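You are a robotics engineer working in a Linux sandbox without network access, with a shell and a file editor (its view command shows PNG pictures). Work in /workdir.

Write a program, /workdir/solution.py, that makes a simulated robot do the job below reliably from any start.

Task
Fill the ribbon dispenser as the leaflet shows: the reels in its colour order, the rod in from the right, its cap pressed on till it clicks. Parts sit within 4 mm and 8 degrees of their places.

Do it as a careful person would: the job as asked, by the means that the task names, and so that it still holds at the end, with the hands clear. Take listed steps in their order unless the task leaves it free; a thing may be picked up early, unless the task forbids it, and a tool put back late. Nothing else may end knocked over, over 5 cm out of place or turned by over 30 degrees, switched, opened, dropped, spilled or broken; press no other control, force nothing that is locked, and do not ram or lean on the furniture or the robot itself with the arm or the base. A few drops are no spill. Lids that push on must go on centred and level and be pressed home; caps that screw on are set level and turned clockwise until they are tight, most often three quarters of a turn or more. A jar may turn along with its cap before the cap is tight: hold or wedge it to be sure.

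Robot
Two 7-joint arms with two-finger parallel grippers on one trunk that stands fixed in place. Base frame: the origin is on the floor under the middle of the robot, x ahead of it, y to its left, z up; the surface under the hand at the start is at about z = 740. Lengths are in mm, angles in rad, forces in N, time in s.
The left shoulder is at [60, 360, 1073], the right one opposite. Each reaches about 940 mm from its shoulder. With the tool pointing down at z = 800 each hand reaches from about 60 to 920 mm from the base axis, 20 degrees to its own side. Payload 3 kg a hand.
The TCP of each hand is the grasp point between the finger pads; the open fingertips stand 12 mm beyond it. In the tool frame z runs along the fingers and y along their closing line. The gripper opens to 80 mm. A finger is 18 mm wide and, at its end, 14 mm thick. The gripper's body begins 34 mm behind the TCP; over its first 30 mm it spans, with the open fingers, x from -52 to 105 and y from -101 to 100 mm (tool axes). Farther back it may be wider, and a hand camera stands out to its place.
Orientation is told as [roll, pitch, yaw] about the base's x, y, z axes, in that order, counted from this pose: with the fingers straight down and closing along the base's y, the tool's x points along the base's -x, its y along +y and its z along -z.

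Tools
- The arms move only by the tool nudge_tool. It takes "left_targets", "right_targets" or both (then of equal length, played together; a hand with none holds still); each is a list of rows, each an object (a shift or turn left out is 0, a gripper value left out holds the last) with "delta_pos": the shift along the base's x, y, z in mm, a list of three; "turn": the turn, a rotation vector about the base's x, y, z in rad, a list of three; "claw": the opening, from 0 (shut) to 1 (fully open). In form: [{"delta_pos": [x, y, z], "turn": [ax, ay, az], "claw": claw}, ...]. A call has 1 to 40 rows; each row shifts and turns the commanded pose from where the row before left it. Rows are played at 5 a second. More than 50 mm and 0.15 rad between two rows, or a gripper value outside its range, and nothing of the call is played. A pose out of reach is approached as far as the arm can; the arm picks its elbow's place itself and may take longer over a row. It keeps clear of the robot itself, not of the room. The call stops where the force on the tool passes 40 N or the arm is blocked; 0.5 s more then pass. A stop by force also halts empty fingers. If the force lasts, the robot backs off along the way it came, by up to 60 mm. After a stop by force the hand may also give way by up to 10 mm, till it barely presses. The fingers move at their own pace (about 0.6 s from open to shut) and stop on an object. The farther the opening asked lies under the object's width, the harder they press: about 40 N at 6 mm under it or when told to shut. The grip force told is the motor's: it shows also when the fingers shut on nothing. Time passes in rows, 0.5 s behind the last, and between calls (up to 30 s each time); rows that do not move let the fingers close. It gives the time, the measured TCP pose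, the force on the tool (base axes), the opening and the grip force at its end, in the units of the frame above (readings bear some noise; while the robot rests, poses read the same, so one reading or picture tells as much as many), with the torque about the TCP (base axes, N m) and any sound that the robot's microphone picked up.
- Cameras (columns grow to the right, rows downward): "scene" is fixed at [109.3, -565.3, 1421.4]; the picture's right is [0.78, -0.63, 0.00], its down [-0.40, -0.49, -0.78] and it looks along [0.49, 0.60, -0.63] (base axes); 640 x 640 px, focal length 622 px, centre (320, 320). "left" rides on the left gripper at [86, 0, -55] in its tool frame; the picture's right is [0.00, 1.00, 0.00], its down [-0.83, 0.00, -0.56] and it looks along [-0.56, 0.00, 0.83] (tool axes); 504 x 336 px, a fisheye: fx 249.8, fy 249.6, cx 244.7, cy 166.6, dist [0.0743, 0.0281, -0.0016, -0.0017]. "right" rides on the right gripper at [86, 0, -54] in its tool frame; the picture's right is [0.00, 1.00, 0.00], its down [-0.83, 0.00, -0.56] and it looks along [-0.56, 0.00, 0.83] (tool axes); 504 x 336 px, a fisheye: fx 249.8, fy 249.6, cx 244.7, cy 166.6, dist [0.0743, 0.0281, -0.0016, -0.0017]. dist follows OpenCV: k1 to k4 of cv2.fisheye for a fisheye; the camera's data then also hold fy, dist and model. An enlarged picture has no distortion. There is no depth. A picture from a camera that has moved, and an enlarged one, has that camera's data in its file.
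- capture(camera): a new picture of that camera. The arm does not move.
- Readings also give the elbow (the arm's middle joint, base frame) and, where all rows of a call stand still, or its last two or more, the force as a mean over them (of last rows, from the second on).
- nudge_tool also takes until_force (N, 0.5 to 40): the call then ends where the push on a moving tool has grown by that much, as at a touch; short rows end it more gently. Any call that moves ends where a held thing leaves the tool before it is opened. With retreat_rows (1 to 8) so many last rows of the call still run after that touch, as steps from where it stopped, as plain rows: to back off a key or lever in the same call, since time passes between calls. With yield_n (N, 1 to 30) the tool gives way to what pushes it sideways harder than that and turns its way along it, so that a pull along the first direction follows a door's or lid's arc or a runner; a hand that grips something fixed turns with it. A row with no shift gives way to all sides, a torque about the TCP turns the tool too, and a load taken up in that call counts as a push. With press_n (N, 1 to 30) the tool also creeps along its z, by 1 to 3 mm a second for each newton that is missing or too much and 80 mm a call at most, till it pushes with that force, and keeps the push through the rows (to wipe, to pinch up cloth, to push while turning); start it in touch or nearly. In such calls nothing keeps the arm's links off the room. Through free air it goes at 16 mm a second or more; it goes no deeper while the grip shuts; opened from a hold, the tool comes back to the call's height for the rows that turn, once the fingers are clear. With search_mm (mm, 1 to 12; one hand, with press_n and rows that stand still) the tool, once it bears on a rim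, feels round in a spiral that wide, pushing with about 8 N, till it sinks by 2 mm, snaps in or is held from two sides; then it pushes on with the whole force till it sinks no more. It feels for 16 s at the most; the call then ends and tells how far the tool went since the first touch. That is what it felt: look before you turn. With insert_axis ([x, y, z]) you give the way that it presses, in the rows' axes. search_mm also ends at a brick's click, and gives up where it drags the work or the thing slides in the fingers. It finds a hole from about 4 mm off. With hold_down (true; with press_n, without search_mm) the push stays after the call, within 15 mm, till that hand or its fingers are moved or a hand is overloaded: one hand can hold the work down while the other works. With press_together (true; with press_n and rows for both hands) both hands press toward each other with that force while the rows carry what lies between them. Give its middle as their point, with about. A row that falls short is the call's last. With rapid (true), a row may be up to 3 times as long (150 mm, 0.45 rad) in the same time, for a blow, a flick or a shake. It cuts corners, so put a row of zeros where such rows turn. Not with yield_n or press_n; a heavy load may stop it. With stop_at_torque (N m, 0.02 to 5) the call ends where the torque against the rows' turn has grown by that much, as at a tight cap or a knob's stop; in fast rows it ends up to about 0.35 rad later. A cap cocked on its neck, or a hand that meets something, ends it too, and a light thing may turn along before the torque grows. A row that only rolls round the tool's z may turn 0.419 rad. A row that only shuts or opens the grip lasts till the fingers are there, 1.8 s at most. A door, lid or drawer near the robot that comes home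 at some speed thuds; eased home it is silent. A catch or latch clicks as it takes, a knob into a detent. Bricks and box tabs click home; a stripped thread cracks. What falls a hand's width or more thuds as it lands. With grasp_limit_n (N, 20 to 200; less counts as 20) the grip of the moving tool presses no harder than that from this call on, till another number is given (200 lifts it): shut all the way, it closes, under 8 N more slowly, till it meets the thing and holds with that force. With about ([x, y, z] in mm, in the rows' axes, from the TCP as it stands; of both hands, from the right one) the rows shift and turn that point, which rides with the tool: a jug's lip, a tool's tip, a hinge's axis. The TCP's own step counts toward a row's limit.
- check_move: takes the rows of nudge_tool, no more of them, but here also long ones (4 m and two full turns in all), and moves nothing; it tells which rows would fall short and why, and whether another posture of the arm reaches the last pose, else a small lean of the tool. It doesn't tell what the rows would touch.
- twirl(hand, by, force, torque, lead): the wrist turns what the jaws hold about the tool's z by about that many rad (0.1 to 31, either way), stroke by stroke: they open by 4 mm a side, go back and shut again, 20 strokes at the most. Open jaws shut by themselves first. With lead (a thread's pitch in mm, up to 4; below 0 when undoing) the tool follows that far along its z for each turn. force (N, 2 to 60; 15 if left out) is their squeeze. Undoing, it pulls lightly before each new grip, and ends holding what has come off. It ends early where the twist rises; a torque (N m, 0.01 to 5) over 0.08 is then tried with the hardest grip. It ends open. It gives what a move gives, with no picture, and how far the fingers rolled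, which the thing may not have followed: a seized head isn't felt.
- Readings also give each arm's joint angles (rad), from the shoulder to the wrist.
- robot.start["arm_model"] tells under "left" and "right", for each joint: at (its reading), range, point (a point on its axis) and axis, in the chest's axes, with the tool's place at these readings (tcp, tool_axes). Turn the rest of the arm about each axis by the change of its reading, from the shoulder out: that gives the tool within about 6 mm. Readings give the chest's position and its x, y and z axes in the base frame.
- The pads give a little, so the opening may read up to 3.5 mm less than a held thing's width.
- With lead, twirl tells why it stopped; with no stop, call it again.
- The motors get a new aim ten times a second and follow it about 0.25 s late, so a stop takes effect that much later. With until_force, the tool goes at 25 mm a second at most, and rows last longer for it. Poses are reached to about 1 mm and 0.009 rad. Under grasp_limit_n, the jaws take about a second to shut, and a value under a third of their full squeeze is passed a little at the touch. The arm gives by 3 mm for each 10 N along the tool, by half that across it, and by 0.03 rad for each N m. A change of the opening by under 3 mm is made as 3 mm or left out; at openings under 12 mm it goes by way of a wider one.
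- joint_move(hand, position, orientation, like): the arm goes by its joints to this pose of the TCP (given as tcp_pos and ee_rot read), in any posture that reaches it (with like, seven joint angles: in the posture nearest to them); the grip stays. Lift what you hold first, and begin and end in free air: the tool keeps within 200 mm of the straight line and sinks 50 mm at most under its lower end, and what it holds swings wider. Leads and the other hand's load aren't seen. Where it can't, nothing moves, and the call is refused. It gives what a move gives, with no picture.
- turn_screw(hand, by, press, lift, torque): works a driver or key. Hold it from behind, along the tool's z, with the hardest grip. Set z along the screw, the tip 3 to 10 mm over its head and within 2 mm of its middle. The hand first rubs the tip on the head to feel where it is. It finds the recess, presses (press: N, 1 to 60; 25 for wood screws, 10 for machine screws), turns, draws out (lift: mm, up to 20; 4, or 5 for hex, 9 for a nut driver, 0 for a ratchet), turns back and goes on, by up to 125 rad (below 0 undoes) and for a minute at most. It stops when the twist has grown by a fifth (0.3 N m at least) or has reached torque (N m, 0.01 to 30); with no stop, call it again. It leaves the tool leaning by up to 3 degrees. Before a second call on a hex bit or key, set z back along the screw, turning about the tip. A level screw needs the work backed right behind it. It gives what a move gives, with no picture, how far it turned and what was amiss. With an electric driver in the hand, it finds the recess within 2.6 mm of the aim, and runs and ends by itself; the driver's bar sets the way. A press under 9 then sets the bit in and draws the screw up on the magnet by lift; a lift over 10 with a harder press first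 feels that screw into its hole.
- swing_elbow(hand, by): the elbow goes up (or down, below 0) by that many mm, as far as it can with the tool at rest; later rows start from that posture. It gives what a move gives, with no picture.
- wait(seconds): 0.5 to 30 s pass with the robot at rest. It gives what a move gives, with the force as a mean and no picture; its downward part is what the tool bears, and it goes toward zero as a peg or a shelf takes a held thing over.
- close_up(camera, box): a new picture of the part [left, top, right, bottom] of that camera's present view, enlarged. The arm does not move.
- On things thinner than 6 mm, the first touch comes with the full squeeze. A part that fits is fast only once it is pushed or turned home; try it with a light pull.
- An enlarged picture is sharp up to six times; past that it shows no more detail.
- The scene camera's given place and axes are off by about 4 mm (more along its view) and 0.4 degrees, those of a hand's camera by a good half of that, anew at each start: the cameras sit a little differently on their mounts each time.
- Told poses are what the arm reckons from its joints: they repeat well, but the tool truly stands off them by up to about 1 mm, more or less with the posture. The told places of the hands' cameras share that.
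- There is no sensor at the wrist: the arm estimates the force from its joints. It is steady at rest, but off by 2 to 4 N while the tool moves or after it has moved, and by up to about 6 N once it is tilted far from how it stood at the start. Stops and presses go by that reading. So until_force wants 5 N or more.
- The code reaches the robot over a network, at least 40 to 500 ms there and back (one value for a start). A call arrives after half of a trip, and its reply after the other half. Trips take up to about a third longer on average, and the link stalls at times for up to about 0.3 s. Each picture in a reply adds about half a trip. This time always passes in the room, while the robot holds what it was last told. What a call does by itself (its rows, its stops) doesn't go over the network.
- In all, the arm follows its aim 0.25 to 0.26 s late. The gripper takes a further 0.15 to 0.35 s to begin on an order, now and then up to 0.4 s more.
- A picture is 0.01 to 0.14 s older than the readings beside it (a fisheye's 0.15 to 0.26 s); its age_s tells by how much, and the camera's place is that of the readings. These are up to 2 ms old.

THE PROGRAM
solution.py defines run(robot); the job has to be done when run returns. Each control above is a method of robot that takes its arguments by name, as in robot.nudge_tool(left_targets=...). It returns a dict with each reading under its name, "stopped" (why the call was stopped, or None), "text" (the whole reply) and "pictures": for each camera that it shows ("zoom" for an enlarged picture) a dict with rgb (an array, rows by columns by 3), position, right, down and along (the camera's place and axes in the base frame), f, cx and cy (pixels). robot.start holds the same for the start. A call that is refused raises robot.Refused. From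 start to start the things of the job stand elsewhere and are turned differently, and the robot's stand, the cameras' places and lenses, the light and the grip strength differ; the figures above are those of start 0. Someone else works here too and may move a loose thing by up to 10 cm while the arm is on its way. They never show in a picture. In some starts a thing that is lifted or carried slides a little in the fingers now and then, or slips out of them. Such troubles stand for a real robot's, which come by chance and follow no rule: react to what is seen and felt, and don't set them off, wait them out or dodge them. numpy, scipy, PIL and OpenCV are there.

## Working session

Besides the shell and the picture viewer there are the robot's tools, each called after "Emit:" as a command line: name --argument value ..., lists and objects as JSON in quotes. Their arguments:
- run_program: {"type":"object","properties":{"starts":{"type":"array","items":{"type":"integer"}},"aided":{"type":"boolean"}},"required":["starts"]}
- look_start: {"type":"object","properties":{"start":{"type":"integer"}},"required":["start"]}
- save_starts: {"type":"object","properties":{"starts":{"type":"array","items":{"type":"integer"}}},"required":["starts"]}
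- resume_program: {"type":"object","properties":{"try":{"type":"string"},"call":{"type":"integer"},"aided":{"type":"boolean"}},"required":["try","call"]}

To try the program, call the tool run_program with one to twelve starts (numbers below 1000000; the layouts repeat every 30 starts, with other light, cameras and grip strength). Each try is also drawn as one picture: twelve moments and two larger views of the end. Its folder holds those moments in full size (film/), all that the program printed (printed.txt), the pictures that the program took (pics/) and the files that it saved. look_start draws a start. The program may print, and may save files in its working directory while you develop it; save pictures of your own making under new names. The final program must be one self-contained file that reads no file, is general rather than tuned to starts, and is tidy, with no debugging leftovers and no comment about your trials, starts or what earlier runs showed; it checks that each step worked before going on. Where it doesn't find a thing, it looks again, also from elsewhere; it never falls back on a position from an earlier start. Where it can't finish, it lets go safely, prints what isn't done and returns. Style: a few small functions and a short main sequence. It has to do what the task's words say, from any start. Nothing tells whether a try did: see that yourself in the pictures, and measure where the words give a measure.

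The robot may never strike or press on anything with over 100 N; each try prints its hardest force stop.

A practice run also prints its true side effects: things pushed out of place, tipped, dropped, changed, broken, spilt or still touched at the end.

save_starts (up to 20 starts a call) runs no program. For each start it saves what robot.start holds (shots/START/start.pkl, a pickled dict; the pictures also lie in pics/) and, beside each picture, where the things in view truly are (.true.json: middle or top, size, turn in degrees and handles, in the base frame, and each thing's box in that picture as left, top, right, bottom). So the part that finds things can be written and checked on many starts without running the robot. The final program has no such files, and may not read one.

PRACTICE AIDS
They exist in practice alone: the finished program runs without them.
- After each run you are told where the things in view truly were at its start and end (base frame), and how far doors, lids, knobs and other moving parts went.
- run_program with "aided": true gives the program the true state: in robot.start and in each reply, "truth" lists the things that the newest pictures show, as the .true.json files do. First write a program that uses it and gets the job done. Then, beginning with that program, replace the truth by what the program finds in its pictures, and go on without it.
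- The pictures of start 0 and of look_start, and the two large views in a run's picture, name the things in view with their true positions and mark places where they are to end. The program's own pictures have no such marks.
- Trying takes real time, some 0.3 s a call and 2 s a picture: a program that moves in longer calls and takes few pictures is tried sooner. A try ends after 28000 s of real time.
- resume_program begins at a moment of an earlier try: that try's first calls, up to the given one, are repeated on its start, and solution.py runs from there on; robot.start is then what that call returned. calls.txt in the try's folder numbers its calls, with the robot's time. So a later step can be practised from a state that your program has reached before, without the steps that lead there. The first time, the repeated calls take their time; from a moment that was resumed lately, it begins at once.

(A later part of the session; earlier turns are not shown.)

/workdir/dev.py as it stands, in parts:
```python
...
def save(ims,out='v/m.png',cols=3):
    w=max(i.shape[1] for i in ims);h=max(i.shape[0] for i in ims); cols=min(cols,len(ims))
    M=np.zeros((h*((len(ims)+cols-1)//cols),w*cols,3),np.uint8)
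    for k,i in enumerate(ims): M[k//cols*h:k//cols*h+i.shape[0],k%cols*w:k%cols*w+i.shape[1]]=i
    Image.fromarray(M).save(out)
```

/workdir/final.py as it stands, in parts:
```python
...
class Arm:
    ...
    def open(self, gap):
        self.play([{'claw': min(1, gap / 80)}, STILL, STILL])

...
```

View /workdir/v/m.png

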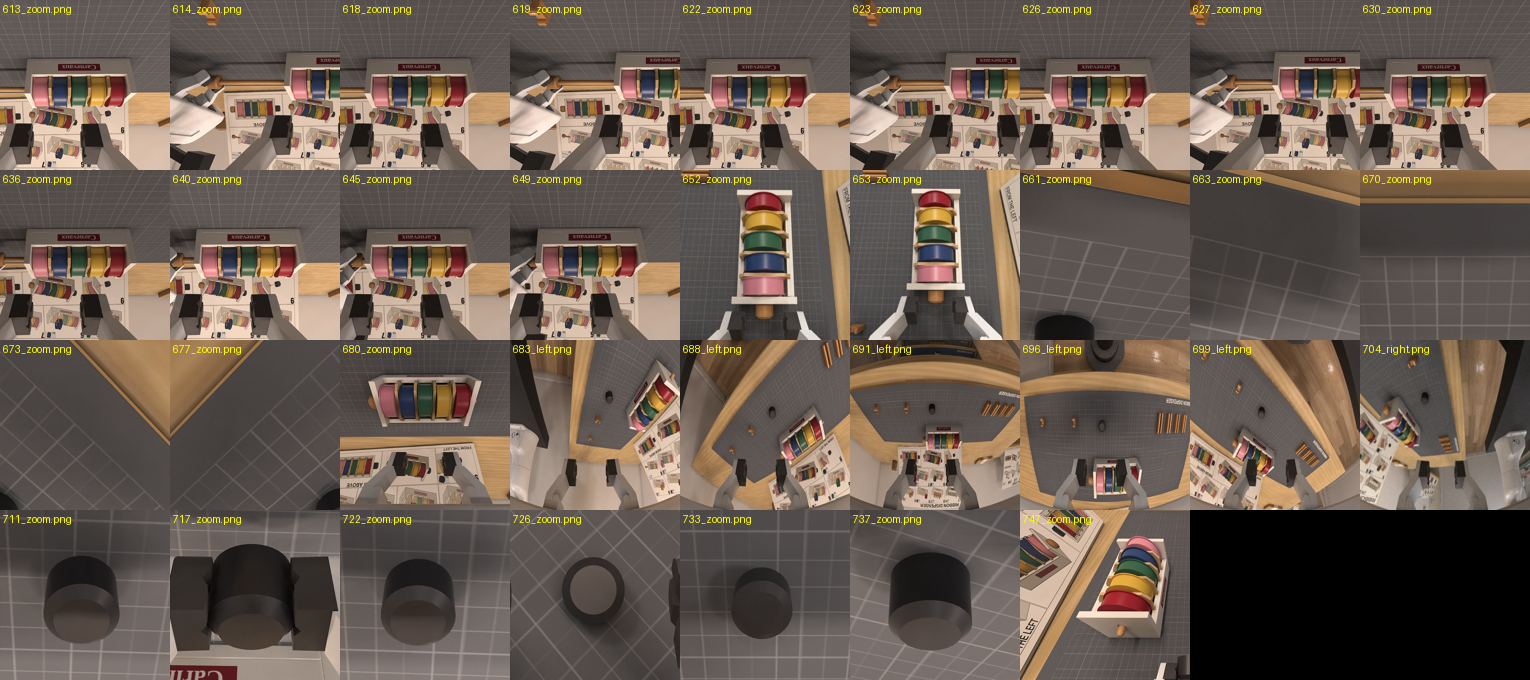

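Emit:
run_program --starts '[912,943,974,1005,1036,1067,1098,1129,1160]'

```text
start 912: the program ran to its end; ended at 995 s after 567 calls; force stops 0; side effects: none; picture: runs/057_start912/film.png
truly, at the start (base frame, mm): divider middle [485.0, 255.0, 771.0], turned -90.0 degrees; divider middle [485.0, 213.0, 771.0], turned -90.0 degrees; divider middle [485.0, 171.0, 771.0], turned -90.0 degrees; divider middle [485.0, 129.0, 771.0], turned -90.0 degrees; ribbon reel middle [685.0, -295.0, 758.0], turned -90.0 degrees; ribbon reel middle [669.0, 105.0, 758.0], turned 125.0 degrees; ribbon reel middle [649.0, 336.0, 756.0], turned -133.0 degrees; ribbon reel middle [685.0, -195.0, 758.0], turned -90.0 degrees; ribbon reel middle [675.0, 245.0, 758.0], turned -90.0 degrees; wooden rod middle [485.0, -223.0, 764.0], turned -85.0 degrees; end cap middle [409.0, 81.0, 753.0], turned -137.0 degrees; ribbon dispenser middle [610.0, -25.0, 775.0], turned -90.0 degrees; ribbon dispenser board middle [570.0, -25.0, 752.0], turned -90.0 degrees; ribbon dispenser leaflet middle [886.0, 21.0, 873.0], turned -87.0 degrees
truly, at the end (base frame, mm): divider middle [610.0, -65.0, 777.0], turned -89.0 degrees; divider middle [610.0, -37.0, 777.0], turned -89.0 degrees; divider middle [609.0, -10.0, 777.0], turned -89.0 degrees; divider middle [609.0, 18.0, 777.0], turned -89.0 degrees; ribbon reel middle [609.0, 33.0, 782.0], turned -179.0 degrees; ribbon reel middle [610.0, 4.0, 782.0], turned 0.0 degrees; ribbon reel middle [608.0, -24.0, 782.0], turned -179.0 degrees; ribbon reel middle [611.0, -51.0, 782.0], turned -179.0 degrees; ribbon reel middle [609.0, -79.0, 782.0], turned 1.0 degrees; wooden rod middle [610.0, -27.0, 781.0], turned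 -179.0 degrees; end cap middle [609.0, 61.0, 781.0], turned 1.0 degrees
The dispenser is filled: red, yellow, green, blue, pink

start 943: the program ran to its end; ended at 1453 s after 745 calls; force stops 0; side effects: none; picture: runs/057_start943/film.png
truly, at the start (base frame, mm): divider middle [535.0, 305.0, 771.0], turned -90.0 degrees; divider middle [535.0, 263.0, 771.0], turned -90.0 degrees; divider middle [535.0, 221.0, 771.0], turned -90.0 degrees; divider middle [535.0, 179.0, 771.0], turned -90.0 degrees; ribbon reel middle [735.0, -245.0, 758.0], turned -90.0 degrees; ribbon reel middle [756.0, 191.0, 758.0], turned 171.0 degrees; ribbon reel middle [635.0, 285.0, 758.0], turned -90.0 degrees; ribbon reel middle [740.0, -165.0, 758.0], turned 81.0 degrees; ribbon reel middle [739.0, 354.0, 758.0], turned -56.0 degrees; wooden rod middle [535.0, -173.0, 764.0], turned -86.0 degrees; end cap middle [479.0, 60.0, 757.0], turned 27.0 degrees; ribbon dispenser middle [660.0, 25.0, 775.0], turned -90.0 degrees; ribbon dispenser board middle [620.0, 25.0, 752.0], turned -90.0 degrees; ribbon dispenser leaflet middle [903.0, 37.0, 873.0], turned -90.0 degrees
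truly, at the end (base frame, mm): divider middle [663.0, -16.0, 777.0], turned -90.0 degrees; divider middle [663.0, 12.0, 777.0], turned -90.0 degrees; divider middle [662.0, 39.0, 777.0], turned -90.0 degrees; divider middle [662.0, 67.0, 777.0], turned -90.0 degrees; ribbon reel middle [660.0, 81.0, 782.0], turned -180.0 degrees; ribbon reel middle [661.0, 53.0, 782.0], turned -180.0 degrees; ribbon reel middle [661.0, 25.0, 782.0], turned 1.0 degrees; ribbon reel middle [662.0, -1.0, 782.0], turned 1.0 degrees; ribbon reel middle [663.0, -30.0, 782.0], turned 0.0 degrees; wooden rod middle [662.0, 23.0, 781.0], turned 8.0 degrees; end cap middle [662.0, 110.0, 781.0], turned -180.0 degrees
Mishap: the divider slipped from the fingers
Mishap: the fingers met something on the way to the green reel
Mishap: the cap slipped from the fingers
Mishap: the cap has moved
Mishap: the cap has moved
The dispenser is filled: red, yellow, green, blue, pink

start 974: the program ran to its end; ended at 1553 s after 720 calls; force stops 0; side effects: none; picture: runs/057_start974/film.png
truly, at the start (base frame, mm): divider middle [385.0, 355.0, 771.0], turned -90.0 degrees; divider middle [385.0, 313.0, 771.0], turned -90.0 degrees; divider middle [385.0, 271.0, 771.0], turned -90.0 degrees; divider middle [385.0, 229.0, 771.0], turned -90.0 degrees; ribbon reel middle [585.0, -195.0, 758.0], turned -90.0 degrees; ribbon reel middle [580.0, 228.0, 758.0], turned 8.0 degrees; ribbon reel middle [470.0, 423.0, 758.0], turned 140.0 degrees; ribbon reel middle [557.0, -53.0, 758.0], turned 87.0 degrees; ribbon reel middle [604.0, 419.0, 758.0], turned -115.0 degrees; wooden rod middle [385.0, -123.0, 764.0], turned -86.0 degrees; end cap middle [364.0, 87.0, 757.0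], turned -166.0 degrees; ribbon dispenser leaflet middle [776.0, 15.0, 873.0], turned -97.0 degrees; ribbon dispenser middle [510.0, 75.0, 775.0], turned -90.0 degrees; ribbon dispenser board middle [470.0, 75.0, 752.0], turned -90.0 degrees
truly, at the end (base frame, mm): divider middle [511.0, 35.0, 777.0], turned -91.0 degrees; divider middle [511.0, 63.0, 777.0], turned -91.0 degrees; divider middle [512.0, 90.0, 777.0], turned -91.0 degrees; divider middle [512.0, 118.0, 777.0], turned -91.0 degrees; ribbon reel middle [511.0, 132.0, 782.0], turned 180.0 degrees; ribbon reel middle [511.0, 103.0, 782.0], turned 179.0 degrees; ribbon reel middle [513.0, 77.0, 782.0], turned 179.0 degrees; ribbon reel middle [510.0, 49.0, 782.0], turned -1.0 degrees; ribbon reel middle [509.0, 23.0, 782.0], turned -1.0 degrees; wooden rod middle [511.0, 73.0, 781.0], turned 69.0 degrees; end cap middle [513.0, 161.0, 781.0], turned -1.0 degrees
Mishap: the right hand cannot rise
Mishap: the pink reel slipped from the fingers
Mishap: the pink reel slipped from the fingers
Mishap: the cap slipped from the fingers
The dispenser is filled: red, yellow, green, blue, pink

start 1005: the program ran to its end; ended at 1018 s after 607 calls; force stops 0; side effects: none; picture: runs/057_start1005/film.png
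truly, at the start (base frame, mm): divider middle [435.0, 205.0, 771.0], turned -90.0 degrees; divider middle [435.0, 163.0, 771.0], turned -90.0 degrees; divider middle [435.0, 121.0, 771.0], turned -90.0 degrees; divider middle [435.0, 79.0, 771.0], turned -90.0 degrees; ribbon reel middle [742.0, -304.0, 750.0], turned 119.0 degrees; ribbon reel middle [625.0, 95.0, 758.0], turned -90.0 degrees; ribbon reel middle [544.0, 193.0, 758.0], turned 73.0 degrees; ribbon reel middle [597.0, -232.0, 758.0], turned 115.0 degrees; ribbon reel middle [632.0, 248.0, 758.0], turned -96.0 degrees; wooden rod middle [435.0, -273.0, 764.0], turned -87.0 degrees; end cap middle [423.0, -23.0, 757.0], turned -166.0 degrees; ribbon dispenser middle [560.0, -75.0, 775.0], turned -90.0 degrees; ribbon dispenser board middle [520.0, -75.0, 752.0], turned -90.0 degrees; ribbon dispenser leaflet middle [835.0, -13.0, 873.0], turned -88.0 degrees
truly, at the end (base frame, mm): divider middle [562.0, -118.0, 777.0], turned -90.0 degrees; divider middle [562.0, -90.0, 777.0], turned -90.0 degrees; divider middle [562.0, -63.0, 777.0], turned -90.0 degrees; divider middle [562.0, -35.0, 777.0], turned -90.0 degrees; ribbon reel middle [563.0, -20.0, 782.0], turned -1.0 degrees; ribbon reel middle [561.0, -49.0, 782.0], turned 0.0 degrees; ribbon reel middle [563.0, -76.0, 782.0], turned 0.0 degrees; ribbon reel middle [561.0, -105.0, 782.0], turned 1.0 degrees; ribbon reel middle [562.0, -132.0, 782.0], turned -1.0 degrees; wooden rod middle [562.0, -79.0, 781.0], turned 180.0 degrees; end cap middle [562.0, 8.0, 781.0], turned 0.0 degrees
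Mishap: the blue reel has moved
The dispenser is filled: red, yellow, green, blue, pink

start 1036: the program ran to its end; ended at 1096 s after 578 calls; force stops 0; side effects: none; picture: runs/057_start1036/film.png
truly, at the start (base frame, mm): divider middle [585.0, 205.0, 771.0], turned -90.0 degrees; divider middle [585.0, 163.0, 771.0], turned -90.0 degrees; divider middle [585.0, 121.0, 771.0], turned -90.0 degrees; divider middle [585.0, 79.0, 771.0], turned -90.0 degrees; ribbon reel middle [785.0, -345.0, 758.0], turned -90.0 degrees; ribbon reel middle [802.0, 72.0, 758.0], turned -172.0 degrees; ribbon reel middle [703.0, 203.0, 758.0], turned 151.0 degrees; ribbon reel middle [738.0, -227.0, 758.0], turned -154.0 degrees; ribbon reel middle [828.0, 207.0, 756.0], turned 38.0 degrees; wooden rod middle [585.0, -273.0, 764.0], turned -86.0 degrees; end cap middle [603.0, -121.0, 757.0], turned 4.0 degrees; ribbon dispenser middle [710.0, -75.0, 775.0], turned -90.0 degrees; ribbon dispenser board middle [670.0, -75.0, 752.0], turned -90.0 degrees; ribbon dispenser leaflet middle [973.0, -125.0, 873.0], turned -86.0 degrees
truly, at the end (base frame, mm): divider middle [711.0, -118.0, 777.0], turned -90.0 degrees; divider middle [711.0, -90.0, 777.0], turned -90.0 degrees; divider middle [712.0, -62.0, 777.0], turned -90.0 degrees; divider middle [712.0, -35.0, 777.0], turned -90.0 degrees; ribbon reel middle [710.0, -21.0, 782.0], turned 180.0 degrees; ribbon reel middle [712.0, -49.0, 782.0], turned 0.0 degrees; ribbon reel middle [713.0, -76.0, 782.0], turned 180.0 degrees; ribbon reel middle [710.0, -103.0, 782.0], turned 0.0 degrees; ribbon reel middle [711.0, -131.0, 782.0], turned 179.0 degrees; wooden rod middle [712.0, -80.0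, 781.0], turned 162.0 degrees; end cap middle [712.0, 8.0, 781.0], turned 180.0 degrees
The dispenser is filled: red, yellow, green, blue, pink

start 1067: the program ran to its end; ended at 920 s after 555 calls; force stops 0; side effects: none; picture: runs/057_start1067/film.png
truly, at the start (base frame, mm): divider middle [485.0, 255.0, 771.0], turned -90.0 degrees; divider middle [485.0, 213.0, 771.0], turned -90.0 degrees; divider middle [485.0, 171.0, 771.0], turned -90.0 degrees; divider middle [485.0, 129.0, 771.0], turned -90.0 degrees; ribbon reel middle [645.0, -291.0, 758.0], turned -141.0 degrees; ribbon reel middle [642.0, 141.0, 758.0], turned 122.0 degrees; ribbon reel middle [585.0, 235.0, 758.0], turned -90.0 degrees; ribbon reel middle [654.0, -153.0, 758.0], turned -75.0 degrees; ribbon reel middle [719.0, 272.0, 758.0], turned -93.0 degrees; wooden rod middle [485.0, -223.0, 764.0], turned -87.0 degrees; end cap middle [475.0, 68.0, 757.0], turned 71.0 degrees; ribbon dispenser middle [610.0, -25.0, 775.0], turned -90.0 degrees; ribbon dispenser board middle [570.0, -25.0, 752.0], turned -90.0 degrees; ribbon dispenser leaflet middle [863.0, -56.0, 873.0], turned -86.0 degrees
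truly, at the end (base frame, mm): divider middle [612.0, -66.0, 777.0], turned -89.0 degrees; divider middle [611.0, -38.0, 777.0], turned -89.0 degrees; divider middle [610.0, -11.0, 777.0], turned -89.0 degrees; divider middle [610.0, 17.0, 777.0], turned -89.0 degrees; ribbon reel middle [611.0, 31.0, 782.0], turned -178.0 degrees; ribbon reel middle [612.0, 3.0, 782.0], turned 1.0 degrees; ribbon reel middle [612.0, -24.0, 782.0], turned 1.0 degrees; ribbon reel middle [610.0, -51.0, 782.0], turned -179.0 degrees; ribbon reel middle [613.0, -79.0, 782.0], turned 1.0 degrees; wooden rod middle [611.0, -27.0, 781.0], turned 67.0 degrees; end cap middle [610.0, 60.0, 781.0], turned -179.0 degrees
The dispenser is filled: red, yellow, green, blue, pink

start 1098: the program ran to its end; ended at 1037 s after 617 calls; force stops 0; side effects: none; picture: runs/057_start1098/film.png
truly, at the start (base frame, mm): divider middle [385.0, 255.0, 771.0], turned -90.0 degrees; divider middle [385.0, 213.0, 771.0], turned -90.0 degrees; divider middle [385.0, 171.0, 771.0], turned -90.0 degrees; divider middle [385.0, 129.0, 771.0], turned -90.0 degrees; ribbon reel middle [572.0, -277.0, 758.0], turned -84.0 degrees; ribbon reel middle [579.0, 128.0, 758.0], turned 101.0 degrees; ribbon reel middle [485.0, 235.0, 758.0], turned -90.0 degrees; ribbon reel middle [537.0, -156.0, 758.0], turned -39.0 degrees; ribbon reel middle [600.0, 322.0, 758.0], turned -28.0 degrees; wooden rod middle [385.0, -223.0, 764.0], turned -86.0 degrees; end cap middle [397.0, 92.0, 757.0], turned 119.0 degrees; ribbon dispenser leaflet middle [746.0, -13.0, 873.0], turned -92.0 degrees; ribbon dispenser middle [510.0, -25.0, 775.0], turned -90.0 degrees; ribbon dispenser board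 middle [470.0, -25.0, 752.0], turned -90.0 degrees
truly, at the end (base frame, mm): divider middle [510.0, -66.0, 777.0], turned -90.0 degrees; divider middle [510.0, -38.0, 777.0], turned -90.0 degrees; divider middle [510.0, -11.0, 777.0], turned -90.0 degrees; divider middle [510.0, 17.0, 777.0], turned -90.0 degrees; ribbon reel middle [509.0, 29.0, 782.0], turned -180.0 degrees; ribbon reel middle [511.0, 3.0, 782.0], turned 180.0 degrees; ribbon reel middle [508.0, -25.0, 782.0], turned 180.0 degrees; ribbon reel middle [511.0, -52.0, 782.0], turned 180.0 degrees; ribbon reel middle [511.0, -80.0, 782.0], turned 0.0 degrees; wooden rod middle [510.0, -28.0, 781.0], turned 180.0 degrees; end cap middle [510.0, 60.0, 781.0], turned 180.0 degrees
Mishap: the red reel has moved
The dispenser is filled: red, yellow, green, blue, pink

start 1129: the program ran to its end; ended at 1742 s after 770 calls; force stops 0; side effects: none; picture: runs/057_start1129/film.png
truly, at the start (base frame, mm): divider middle [535.0, 305.0, 771.0], turned -90.0 degrees; divider middle [535.0, 263.0, 771.0], turned -90.0 degrees; divider middle [535.0, 221.0, 771.0], turned -90.0 degrees; divider middle [535.0, 179.0, 771.0], turned -90.0 degrees; ribbon reel middle [735.0, -245.0, 758.0], turned -90.0 degrees; ribbon reel middle [711.0, 232.0, 758.0], turned -108.0 degrees; ribbon reel middle [595.0, 379.0, 757.0], turned -103.0 degrees; ribbon reel middle [697.0, -123.0, 758.0], turned 47.0 degrees; ribbon reel middle [706.0, 367.0, 758.0], turned -85.0 degrees; wooden rod middle [535.0, -173.0, 764.0], turned -87.0 degrees; end cap middle [548.0, 94.0, 757.0], turned -131.0 degrees; ribbon dispenser board middle [620.0, 25.0, 752.0], turned -90.0 degrees; ribbon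 dispenser middle [660.0, 25.0, 775.0], turned -90.0 degrees
truly, at the end (base frame, mm): divider middle [661.0, -14.0, 777.0], turned -90.0 degrees; divider middle [662.0, 13.0, 777.0], turned -90.0 degrees; divider middle [661.0, 41.0, 777.0], turned -90.0 degrees; divider middle [662.0, 69.0, 777.0], turned -91.0 degrees; ribbon reel middle [660.0, 83.0, 782.0], turned 180.0 degrees; ribbon reel middle [661.0, 56.0, 782.0], turned 0.0 degrees; ribbon reel middle [661.0, 27.0, 782.0], turned 180.0 degrees; ribbon reel middle [660.0, 0.0, 782.0], turned 0.0 degrees; ribbon reel middle [659.0, -27.0, 782.0], turned 0.0 degrees; wooden rod middle [661.0, 24.0, 781.0], turned 72.0 degrees; end cap middle [662.0, 112.0, 781.0], turned 180.0 degrees
Mishap: the divider slipped from the fingers
Mishap: the divider slipped from the fingers
Mishap: the blue reel slipped from the fingers
Mishap: the cap slipped from the fingers
The dispenser is filled: red, yellow, green, blue, pink

start 1160: the program ran to its end; ended at 1228 s after 621 calls; force stops 0; side effects: none; picture: runs/057_start1160/film.png
truly, at the start (base frame, mm): divider middle [535.0, 205.0, 771.0], turned -90.0 degrees; divider middle [535.0, 163.0, 771.0], turned -90.0 degrees; divider middle [535.0, 121.0, 771.0], turned -90.0 degrees; divider middle [535.0, 79.0, 771.0], turned -90.0 degrees; ribbon reel middle [735.0, -345.0, 758.0], turned -90.0 degrees; ribbon reel middle [752.0, 93.0, 758.0], turned 127.0 degrees; ribbon reel middle [615.0, 204.0, 758.0], turned 6.0 degrees; ribbon reel middle [731.0, -222.0, 758.0], turned 84.0 degrees; ribbon reel middle [776.0, 211.0, 757.0], turned 93.0 degrees; wooden rod middle [535.0, -273.0, 764.0], turned -85.0 degrees;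 end cap middle [499.0, -96.0, 757.0], turned -25.0 degrees; ribbon dispenser middle [660.0, -75.0, 775.0], turned -90.0 degrees; ribbon dispenser board middle [620.0, -75.0, 752.0], turned -90.0 degrees; ribbon dispenser leaflet middle [937.0, -126.0, 873.0], turned -97.0 degrees
truly, at the end (base frame, mm): divider middle [661.0, -115.0, 777.0], turned -90.0 degrees; divider middle [661.0, -87.0, 777.0], turned -90.0 degrees; divider middle [661.0, -60.0, 777.0], turned -90.0 degrees; divider middle [661.0, -32.0, 777.0], turned -90.0 degrees; ribbon reel middle [660.0, -18.0, 782.0], turned -180.0 degrees; ribbon reel middle [662.0, -46.0, 782.0], turned -180.0 degrees; ribbon reel middle [661.0, -73.0, 782.0], turned -180.0 degrees; ribbon reel middle [661.0, -100.0, 782.0], turned 0.0 degrees; ribbon reel middle [661.0, -128.0, 782.0], turned 179.0 degrees; wooden rod middle [661.0, -77.0, 781.0], turned 180.0 degrees; end cap middle [661.0, 10.0, 781.0], turned 180.0 degrees
Mishap: the cap has moved
The dispenser is filled: red, yellow, green, blue, pink
```

Emit:
run_program --starts '[1191,1222,1253,1284,1315,1346,1377,1408,1439]'

```text
start 1191: the program ran to its end; ended at 1000 s after 593 calls; force stops 0; side effects: none; picture: runs/058_start1191/film.png
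truly, at the start (base frame, mm): divider middle [485.0, 205.0, 771.0], turned -90.0 degrees; divider middle [485.0, 163.0, 771.0], turned -90.0 degrees; divider middle [485.0, 121.0, 771.0], turned -90.0 degrees; divider middle [485.0, 79.0, 771.0], turned -90.0 degrees; ribbon reel middle [741.0, -342.0, 755.0], turned 160.0 degrees; ribbon reel middle [688.0, 69.0, 758.0], turned 78.0 degrees; ribbon reel middle [596.0, 284.0, 756.0], turned -92.0 degrees; ribbon reel middle [639.0, -262.0, 758.0], turned -117.0 degrees; ribbon reel middle [675.0, 195.0, 758.0], turned -90.0 degrees; wooden rod middle [485.0, -273.0, 764.0], turned -86.0 degrees; end cap middle [448.0, -36.0, 757.0], turned -90.0 degrees; ribbon dispenser middle [610.0, -75.0, 775.0], turned -90.0 degrees; ribbon dispenser board middle [570.0, -75.0, 752.0], turned -90.0 degrees; ribbon dispenser leaflet middle [866.0, -61.0, 873.0], turned -94.0 degrees
truly, at the end (base frame, mm): divider middle [610.0, -116.0, 777.0], turned -90.0 degrees; divider middle [611.0, -89.0, 777.0], turned -90.0 degrees; divider middle [610.0, -61.0, 777.0], turned -90.0 degrees; divider middle [611.0, -33.0, 777.0], turned -90.0 degrees; ribbon reel middle [609.0, -20.0, 782.0], turned 0.0 degrees; ribbon reel middle [611.0, -47.0, 782.0], turned 180.0 degrees; ribbon reel middle [610.0, -75.0, 782.0], turned 180.0 degrees; ribbon reel middle [611.0, -102.0, 782.0], turned 180.0 degrees; ribbon reel middle [609.0, -129.0, 782.0], turned 0.0 degrees; wooden rod middle [610.0, -78.0, 781.0], turned 0.0 degrees; end cap middle [610.0, 10.0, 781.0], turned 0.0 degrees
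The dispenser is filled: red, yellow, green, blue, pink

start 1222: the program ran to its end; ended at 1262 s after 636 calls; force stops 0; side effects: none; picture: runs/058_start1222/film.png
truly, at the start (base frame, mm): divider middle [585.0, 305.0, 771.0], turned -90.0 degrees; divider middle [585.0, 263.0, 771.0], turned -90.0 degrees; divider middle [585.0, 221.0, 771.0], turned -90.0 degrees; divider middle [585.0, 179.0, 771.0], turned -90.0 degrees; ribbon reel middle [753.0, -243.0, 758.0], turned 24.0 degrees; ribbon reel middle [751.0, 189.0, 758.0], turned 167.0 degrees; ribbon reel middle [630.0, 371.0, 758.0], turned 20.0 degrees; ribbon reel middle [770.0, -153.0, 758.0], turned -57.0 degrees; ribbon reel middle [775.0, 295.0, 758.0], turned -90.0 degrees; wooden rod middle [585.0, -173.0, 764.0], turned -87.0 degrees; end cap middle [522.0, 38.0, 757.0], turned 129.0 degrees; ribbon dispenser board middle [670.0, 25.0, 752.0], turned -90.0 degrees; ribbon dispenser middle [710.0, 25.0, 775.0], turned -90.0 degrees
truly, at the end (base frame, mm): divider middle [712.0, -15.0, 777.0], turned -90.0 degrees; divider middle [711.0, 13.0, 777.0], turned -89.0 degrees; divider middle [710.0, 40.0, 777.0], turned -89.0 degrees; divider middle [710.0, 68.0, 777.0], turned -89.0 degrees; ribbon reel middle [710.0, 82.0, 782.0], turned 0.0 degrees; ribbon reel middle [711.0, 55.0, 782.0], turned -178.0 degrees; ribbon reel middle [709.0, 26.0, 782.0], turned 1.0 degrees; ribbon reel middle [712.0, 0.0, 782.0], turned -179.0 degrees; ribbon reel middle [711.0, -28.0, 782.0], turned 0.0 degrees; wooden rod middle [710.0, 24.0, 781.0], turned 158.0 degrees; end cap middle [709.0, 111.0, 781.0], turned -179.0 degrees
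Mishap: the fingers met something on the way to the yellow reel
Mishap: the pink reel slipped from the fingers
The dispenser is filled: red, yellow, green, blue, pink

start 1253: the program ran to its end; ended at 1035 s after 610 calls; force stops 0; side effects: none; picture: runs/058_start1253/film.png
truly, at the start (base frame, mm): divider middle [435.0, 255.0, 771.0], turned -90.0 degrees; divider middle [435.0, 213.0, 771.0], turned -90.0 degrees; divider middle [435.0, 171.0, 771.0], turned -90.0 degrees; divider middle [435.0, 129.0, 771.0], turned -90.0 degrees; ribbon reel middle [635.0, -295.0, 758.0], turned -90.0 degrees; ribbon reel middle [650.0, 119.0, 758.0], turned -30.0 degrees; ribbon reel middle [535.0, 279.0, 758.0], turned 170.0 degrees; ribbon reel middle [608.0, -168.0, 758.0], turned 145.0 degrees; ribbon reel middle [658.0, 304.0, 758.0], turned 36.0 degrees; wooden rod middle [435.0, -223.0, 764.0], turned -86.0 degrees; end cap middle [408.0, -30.0, 757.0], turned 149.0 degrees; ribbon dispenser middle [560.0, -25.0, 775.0], turned -90.0 degrees; ribbon dispenser board middle [520.0, -25.0, 752.0], turned -90.0 degrees
truly, at the end (base frame, mm): divider middle [561.0, -67.0, 777.0], turned -90.0 degrees; divider middle [561.0, -39.0, 777.0], turned -90.0 degrees; divider middle [560.0, -12.0, 777.0], turned -90.0 degrees; divider middle [561.0, 16.0, 777.0], turned -90.0 degrees; ribbon reel middle [559.0, 30.0, 782.0], turned -180.0 degrees; ribbon reel middle [560.0, 1.0, 782.0], turned 0.0 degrees; ribbon reel middle [559.0, -25.0, 782.0], turned 0.0 degrees; ribbon reel middle [560.0, -52.0, 782.0], turned 0.0 degrees; ribbon reel middle [562.0, -79.0, 782.0], turned 180.0 degrees; wooden rod middle [561.0, -28.0, 781.0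], turned 73.0 degrees; end cap middle [561.0, 59.0, 781.0], turned -180.0 degrees
Mishap: the divider slipped from the fingers
The dispenser is filled: red, yellow, green, blue, pink

start 1284: the program ran to its end; ended at 1139 s after 602 calls; force stops 0; side effects: none; picture: runs/058_start1284/film.png
truly, at the start (base frame, mm): divider middle [485.0, 205.0, 771.0], turned -90.0 degrees; divider middle [485.0, 163.0, 771.0], turned -90.0 degrees; divider middle [485.0, 121.0, 771.0], turned -90.0 degrees; divider middle [485.0, 79.0, 771.0], turned -90.0 degrees; ribbon reel middle [657.0, -340.0, 758.0], turned -180.0 degrees; ribbon reel middle [686.0, 71.0, 758.0], turned 75.0 degrees; ribbon reel middle [589.0, 227.0, 758.0], turned 67.0 degrees; ribbon reel middle [664.0, -216.0, 758.0], turned 160.0 degrees; ribbon reel middle [713.0, 241.0, 758.0], turned 87.0 degrees; wooden rod middle [485.0, -273.0, 764.0], turned -86.0 degrees; end cap middle [455.0, 36.0, 757.0], turned 116.0 degrees; ribbon dispenser middle [610.0, -75.0, 775.0], turned -90.0 degrees; ribbon dispenser board middle [570.0, -75.0, 752.0], turned -90.0 degrees; ribbon dispenser leaflet middle [863.0, -156.0, 873.0], turned -91.0 degrees
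truly, at the end (base frame, mm): divider middle [611.0, -115.0, 777.0], turned -90.0 degrees; divider middle [611.0, -87.0, 777.0], turned -90.0 degrees; divider middle [610.0, -60.0, 777.0], turned -90.0 degrees; divider middle [611.0, -32.0, 777.0], turned -90.0 degrees; ribbon reel middle [609.0, -18.0, 782.0], turned 0.0 degrees; ribbon reel middle [611.0, -46.0, 782.0], turned -180.0 degrees; ribbon reel middle [611.0, -74.0, 782.0], turned -180.0 degrees; ribbon reel middle [609.0, -101.0, 782.0], turned 0.0 degrees; ribbon reel middle [611.0, -129.0, 782.0], turned 180.0 degrees; wooden rod middle [611.0, -77.0, 781.0], turned 0.0 degrees; end cap middle [611.0, 10.0, 781.0], turned 180.0 degrees
The dispenser is filled: red, yellow, green, blue, pink

start 1315: the program ran to its end; ended at 1063 s after 575 calls; force stops 0; side effects: none; picture: runs/058_start1315/film.png
truly, at the start (base frame, mm): divider middle [585.0, 305.0, 771.0], turned -90.0 degrees; divider middle [585.0, 263.0, 771.0], turned -90.0 degrees; divider middle [585.0, 221.0, 771.0], turned -90.0 degrees; divider middle [585.0, 179.0, 771.0], turned -90.0 degrees; ribbon reel middle [815.0, -240.0, 758.0], turned 3.0 degrees; ribbon reel middle [775.0, 195.0, 758.0], turned -90.0 degrees; ribbon reel middle [700.0, 329.0, 758.0], turned -91.0 degrees; ribbon reel middle [810.0, -62.0, 758.0], turned -83.0 degrees; ribbon reel middle [822.0, 380.0, 756.0], turned -168.0 degrees; wooden rod middle [585.0, -173.0, 764.0], turned -85.0 degrees; end cap middle [543.0, 67.0, 757.0], turned 33.0 degrees; ribbon dispenser middle [710.0, 25.0, 775.0], turned -90.0 degrees; ribbon dispenser board middle [670.0, 25.0, 752.0], turned -90.0 degrees
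truly, at the end (base frame, mm): divider middle [712.0, -15.0, 777.0], turned -90.0 degrees; divider middle [712.0, 12.0, 777.0], turned -90.0 degrees; divider middle [712.0, 40.0, 777.0], turned -90.0 degrees; divider middle [712.0, 68.0, 777.0], turned -90.0 degrees; ribbon reel middle [711.0, 81.0, 782.0], turned 0.0 degrees; ribbon reel middle [711.0, 53.0, 782.0], turned 0.0 degrees; ribbon reel middle [711.0, 26.0, 782.0], turned 1.0 degrees; ribbon reel middle [710.0, -1.0, 782.0], turned 179.0 degrees; ribbon reel middle [713.0, -29.0, 782.0], turned 180.0 degrees; wooden rod middle [712.0, 23.0, 781.0], turned 0.0 degrees; end cap middle [712.0, 111.0, 781.0], turned -180.0 degrees
The dispenser is filled: red, yellow, green, blue, pink

start 1346: the program ran to its end; ended at 1156 s after 573 calls; force stops 0; side effects: none; picture: runs/058_start1346/film.png
truly, at the start (base frame, mm): divider middle [585.0, 355.0, 771.0], turned -90.0 degrees; divider middle [585.0, 313.0, 771.0], turned -90.0 degrees; divider middle [585.0, 271.0, 771.0], turned -90.0 degrees; divider middle [585.0, 229.0, 771.0], turned -90.0 degrees; ribbon reel middle [859.0, -178.0, 750.0], turned 7.0 degrees; ribbon reel middle [802.0, 200.0, 758.0], turned -163.0 degrees; ribbon reel middle [667.0, 407.0, 758.0], turned -173.0 degrees; ribbon reel middle [780.0, -57.0, 758.0], turned 101.0 degrees; ribbon reel middle [766.0, 408.0, 758.0], turned 141.0 degrees; wooden rod middle [585.0, -123.0, 764.0], turned -87.0 degrees; end cap middle [593.0, 169.0, 757.0], turned 149.0 degrees; ribbon dispenser board middle [670.0, 75.0, 752.0], turned -90.0 degrees; ribbon dispenser middle [710.0, 75.0, 775.0], turned -90.0 degrees
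truly, at the end (base frame, mm): divider middle [712.0, 34.0, 777.0], turned -89.0 degrees; divider middle [711.0, 61.0, 777.0], turned -89.0 degrees; divider middle [711.0, 89.0, 777.0], turned -89.0 degrees; divider middle [711.0, 117.0, 777.0], turned -89.0 degrees; ribbon reel middle [708.0, 131.0, 782.0], turned 1.0 degrees; ribbon reel middle [712.0, 103.0, 782.0], turned 1.0 degrees; ribbon reel middle [712.0, 75.0, 782.0], turned -179.0 degrees; ribbon reel middle [709.0, 47.0, 782.0], turned -179.0 degrees; ribbon reel middle [713.0, 21.0, 782.0], turned 1.0 degrees; wooden rod middle [711.0, 72.0, 781.0], turned 16.0 degrees; end cap middle [710.0, 160.0, 781.0], turned -179.0 degrees
The dispenser is filled: red, yellow, green, blue, pink

start 1377: the program ran to its end; ended at 954 s after 574 calls; force stops 0; side effects: none; picture: runs/058_start1377/film.png
truly, at the start (base frame, mm): divider middle [435.0, 355.0, 771.0], turned -90.0 degrees; divider middle [435.0, 313.0, 771.0], turned -90.0 degrees; divider middle [435.0, 271.0, 771.0], turned -90.0 degrees; divider middle [435.0, 229.0, 771.0], turned -90.0 degrees; ribbon reel middle [685.0, -188.0, 755.0], turned 179.0 degrees; ribbon reel middle [630.0, 207.0, 758.0], turned 47.0 degrees; ribbon reel middle [535.0, 335.0, 758.0], turned -90.0 degrees; ribbon reel middle [613.0, -90.0, 758.0], turned -11.0 degrees; ribbon reel middle [622.0, 364.0, 758.0], turned -150.0 degrees; wooden rod middle [435.0, -123.0, 764.0], turned -86.0 degrees; end cap middle [490.0, -32.0, 757.0], turned 53.0 degrees; ribbon dispenser middle [560.0, 75.0, 775.0], turned -90.0 degrees; ribbon dispenser board middle [520.0, 75.0, 752.0], turned -90.0 degrees; ribbon dispenser leaflet middle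 [818.0, 201.0, 873.0], turned -97.0 degrees
truly, at the end (base frame, mm): divider middle [560.0, 33.0, 777.0], turned -90.0 degrees; divider middle [559.0, 61.0, 777.0], turned -90.0 degrees; divider middle [560.0, 88.0, 777.0], turned -90.0 degrees; divider middle [560.0, 115.0, 777.0], turned -90.0 degrees; ribbon reel middle [561.0, 129.0, 782.0], turned 180.0 degrees; ribbon reel middle [560.0, 103.0, 782.0], turned -1.0 degrees; ribbon reel middle [558.0, 74.0, 782.0], turned 180.0 degrees; ribbon reel middle [561.0, 47.0, 782.0], turned -180.0 degrees; ribbon reel middle [561.0, 20.0, 782.0], turned 0.0 degrees; wooden rod middle [560.0, 71.0, 781.0], turned 44.0 degrees; end cap middle [560.0, 159.0, 781.0], turned -180.0 degrees; ribbon dispenser leaflet middle [818.0, 201.0, 873.0], turned -97.0 degrees
The dispenser is filled: red, yellow, green, blue, pink

start 1408: the program ran to its end; ended at 1436 s after 723 calls; force stops 0; side effects: none; picture: runs/058_start1408/film.png
truly, at the start (base frame, mm): divider middle [385.0, 155.0, 771.0], turned -90.0 degrees; divider middle [385.0, 113.0, 771.0], turned -90.0 degrees; divider middle [385.0, 71.0, 771.0], turned -90.0 degrees; divider middle [385.0, 29.0, 771.0], turned -90.0 degrees; ribbon reel middle [546.0, -394.0, 758.0], turned 140.0 degrees; ribbon reel middle [556.0, 23.0, 758.0], turned 140.0 degrees; ribbon reel middle [492.0, 200.0, 758.0], turned 136.0 degrees; ribbon reel middle [585.0, -295.0, 758.0], turned -90.0 degrees; ribbon reel middle [616.0, 168.0, 758.0], turned 28.0 degrees; wooden rod middle [385.0, -323.0, 764.0], turned -86.0 degrees; end cap middle [385.0, -35.0, 757.0], turned -76.0 degrees; ribbon dispenser middle [510.0, -125.0, 775.0],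 turned -90.0 degrees; ribbon dispenser leaflet middle [772.0, -118.0, 873.0], turned -81.0 degrees; ribbon dispenser board middle [470.0, -125.0, 752.0], turned -90.0 degrees
truly, at the end (base frame, mm): divider middle [510.0, -164.0, 777.0], turned -90.0 degrees; divider middle [511.0, -137.0, 777.0], turned -90.0 degrees; divider middle [511.0, -109.0, 777.0], turned -90.0 degrees; divider middle [511.0, -82.0, 777.0], turned -90.0 degrees; ribbon reel middle [511.0, -69.0, 782.0], turned 0.0 degrees; ribbon reel middle [512.0, -95.0, 782.0], turned 0.0 degrees; ribbon reel middle [512.0, -122.0, 782.0], turned 180.0 degrees; ribbon reel middle [510.0, -150.0, 782.0], turned 179.0 degrees; ribbon reel middle [510.0, -178.0, 782.0], turned 179.0 degrees; wooden rod middle [511.0, -126.0, 781.0], turned 0.0 degrees; end cap middle [511.0, -38.0, 781.0], turned 0.0 degrees
Mishap: the divider slipped from the fingers
Mishap: the yellow reel slipped from the fingers
The dispenser is filled: red, yellow, green, blue, pink

start 1439: the program ran to its end; ended at 1096 s after 568 calls; force stops 0; side effects: none; picture: runs/058_start1439/film.png
truly, at the start (base frame, mm): divider middle [585.0, 305.0, 771.0], turned -90.0 degrees; divider middle [585.0, 263.0, 771.0], turned -90.0 degrees; divider middle [585.0, 221.0, 771.0], turned -90.0 degrees; divider middle [585.0, 179.0, 771.0], turned -90.0 degrees; ribbon reel middle [815.0, -235.0, 758.0], turned 73.0 degrees; ribbon reel middle [754.0, 204.0, 758.0], turned 50.0 degrees; ribbon reel middle [685.0, 285.0, 758.0], turned -90.0 degrees; ribbon reel middle [805.0, -86.0, 758.0], turned 162.0 degrees; ribbon reel middle [735.0, 386.0, 756.0], turned 125.0 degrees; wooden rod middle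 [585.0, -173.0, 764.0], turned -86.0 degrees; end cap middle [546.0, 8.0, 757.0], turned -107.0 degrees; ribbon dispenser middle [710.0, 25.0, 775.0], turned -90.0 degrees; ribbon dispenser board middle [670.0, 25.0, 752.0], turned -90.0 degrees
truly, at the end (base frame, mm): divider middle [712.0, -15.0, 777.0], turned -90.0 degrees; divider middle [712.0, 13.0, 777.0], turned -90.0 degrees; divider middle [712.0, 40.0, 777.0], turned -90.0 degrees; divider middle [712.0, 68.0, 777.0], turned -90.0 degrees; ribbon reel middle [713.0, 82.0, 782.0], turned 0.0 degrees; ribbon reel middle [711.0, 54.0, 782.0], turned 180.0 degrees; ribbon reel middle [713.0, 27.0, 782.0], turned 0.0 degrees; ribbon reel middle [713.0, -1.0, 782.0], turned 1.0 degrees; ribbon reel middle [710.0, -29.0, 782.0], turned -180.0 degrees; wooden rod middle [712.0, 23.0, 781.0], turned 67.0 degrees; end cap middle [712.0, 111.0, 781.0], turned 0.0 degrees
The dispenser is filled: red, yellow, green, blue, pink
```

```bash
cd /workdir && python - <<'E'
import glob
from PIL import Image, ImageDraw
D=sorted(glob.glob('runs/057_start*')+glob.glob('runs/058_start*'),key=lambda d:int(d.split('start')[1])); w=160
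M=Image.new('RGB',(10*w,4*w))
for k,d in enumerate(D):
    P=sorted(glob.glob(d+'/pics/*.png'),key=lambda p:int(p.split('/')[-1].split('_')[0]))[-2:]
    for j,p in enumerate(P):
        im=Image.open(p).convert('RGB').resize((w,w)); ImageDraw.Draw(im).text((3,3),d.split('start')[1],fill=(255,255,0)); M.paste(im,((k%5*2+j)*w,k//5*w))
M.save('v/m.png')
E
cat runs/057_start974/printed.txt | head -20; sed -n 1,75p runs/057_start974/calls.txt | awk '{printf "%s:%s:%s ", $1,$2,$4}'; grep -l "cannot rise" runs/*/printed.txt
```

```text
Mishap: the right hand cannot rise
Mishap: the pink reel slipped from the fingers
Mishap: the pink reel slipped from the fingers
Mishap: the cap slipped from the fingers
The dispenser is filled: red, yellow, green, blue, pink
1:3.8:nudge_tool 2:4.1:capture 3:8.1:nudge_tool 4:8.5:capture 5:9.1:capture 6:9.6:capture 7:12.1:nudge_tool 8:14.1:joint_move 9:14.4:check_move 10:18.1:nudge_tool 11:18.5:close_up 12:20.5:nudge_tool 13:22.0:joint_move 14:22.4:check_move 15:24.8:nudge_tool 16:25.1:capture 17:25.8:close_up 18:26.4:check_move 19:29.4:nudge_tool 20:29.9:close_up 21:30.4:check_move 22:33.9:nudge_tool 23:34.4:close_up 24:35.1:check_move 25:39.8:nudge_tool 26:40.1:close_up 27:40.8:check_move 28:47.8:nudge_tool 29:48.2:close_up 30:50.6:nudge_tool 31:54.0:joint_move 32:54.4:check_move 33:59.4:nudge_tool 34:59.8:capture 35:60.4:close_up 36:61.1:check_move 37:64.0:nudge_tool 38:64.4:close_up 39:65.1:check_move 40:68.7:nudge_tool 41:69.1:close_up 42:69.7:check_move 43:74.5:nudge_tool 44:74.8:close_up 45:75.6:check_move 46:82.6:nudge_tool 47:83.0:close_up 48:83.6:check_move 49:89.1:nudge_tool 50:89.4:capture 51:91.2:close_up 52:91.8:check_move 53:95.1:nudge_tool 54:95.6:capture 55:96.2:check_move 56:99.8:nudge_tool 57:100.2:capture 58:102.1:nudge_tool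 59:104.8:joint_move 60:105.2:check_move 61:109.5:nudge_tool 62:109.9:capture 63:111.7:nudge_tool 64:114.1:joint_move 65:114.5:check_move 66:118.8:nudge_tool 67:119.2:capture 68:123.9:nudge_tool 69:125.7:joint_move 70:126.2:check_move 71:130.7:nudge_tool 72:131.2:close_up 73:134.9:close_up 74:138.6:close_up 75:141.9:check_move runs/041_start344/printed.txt
runs/057_start974/printed.txt
```

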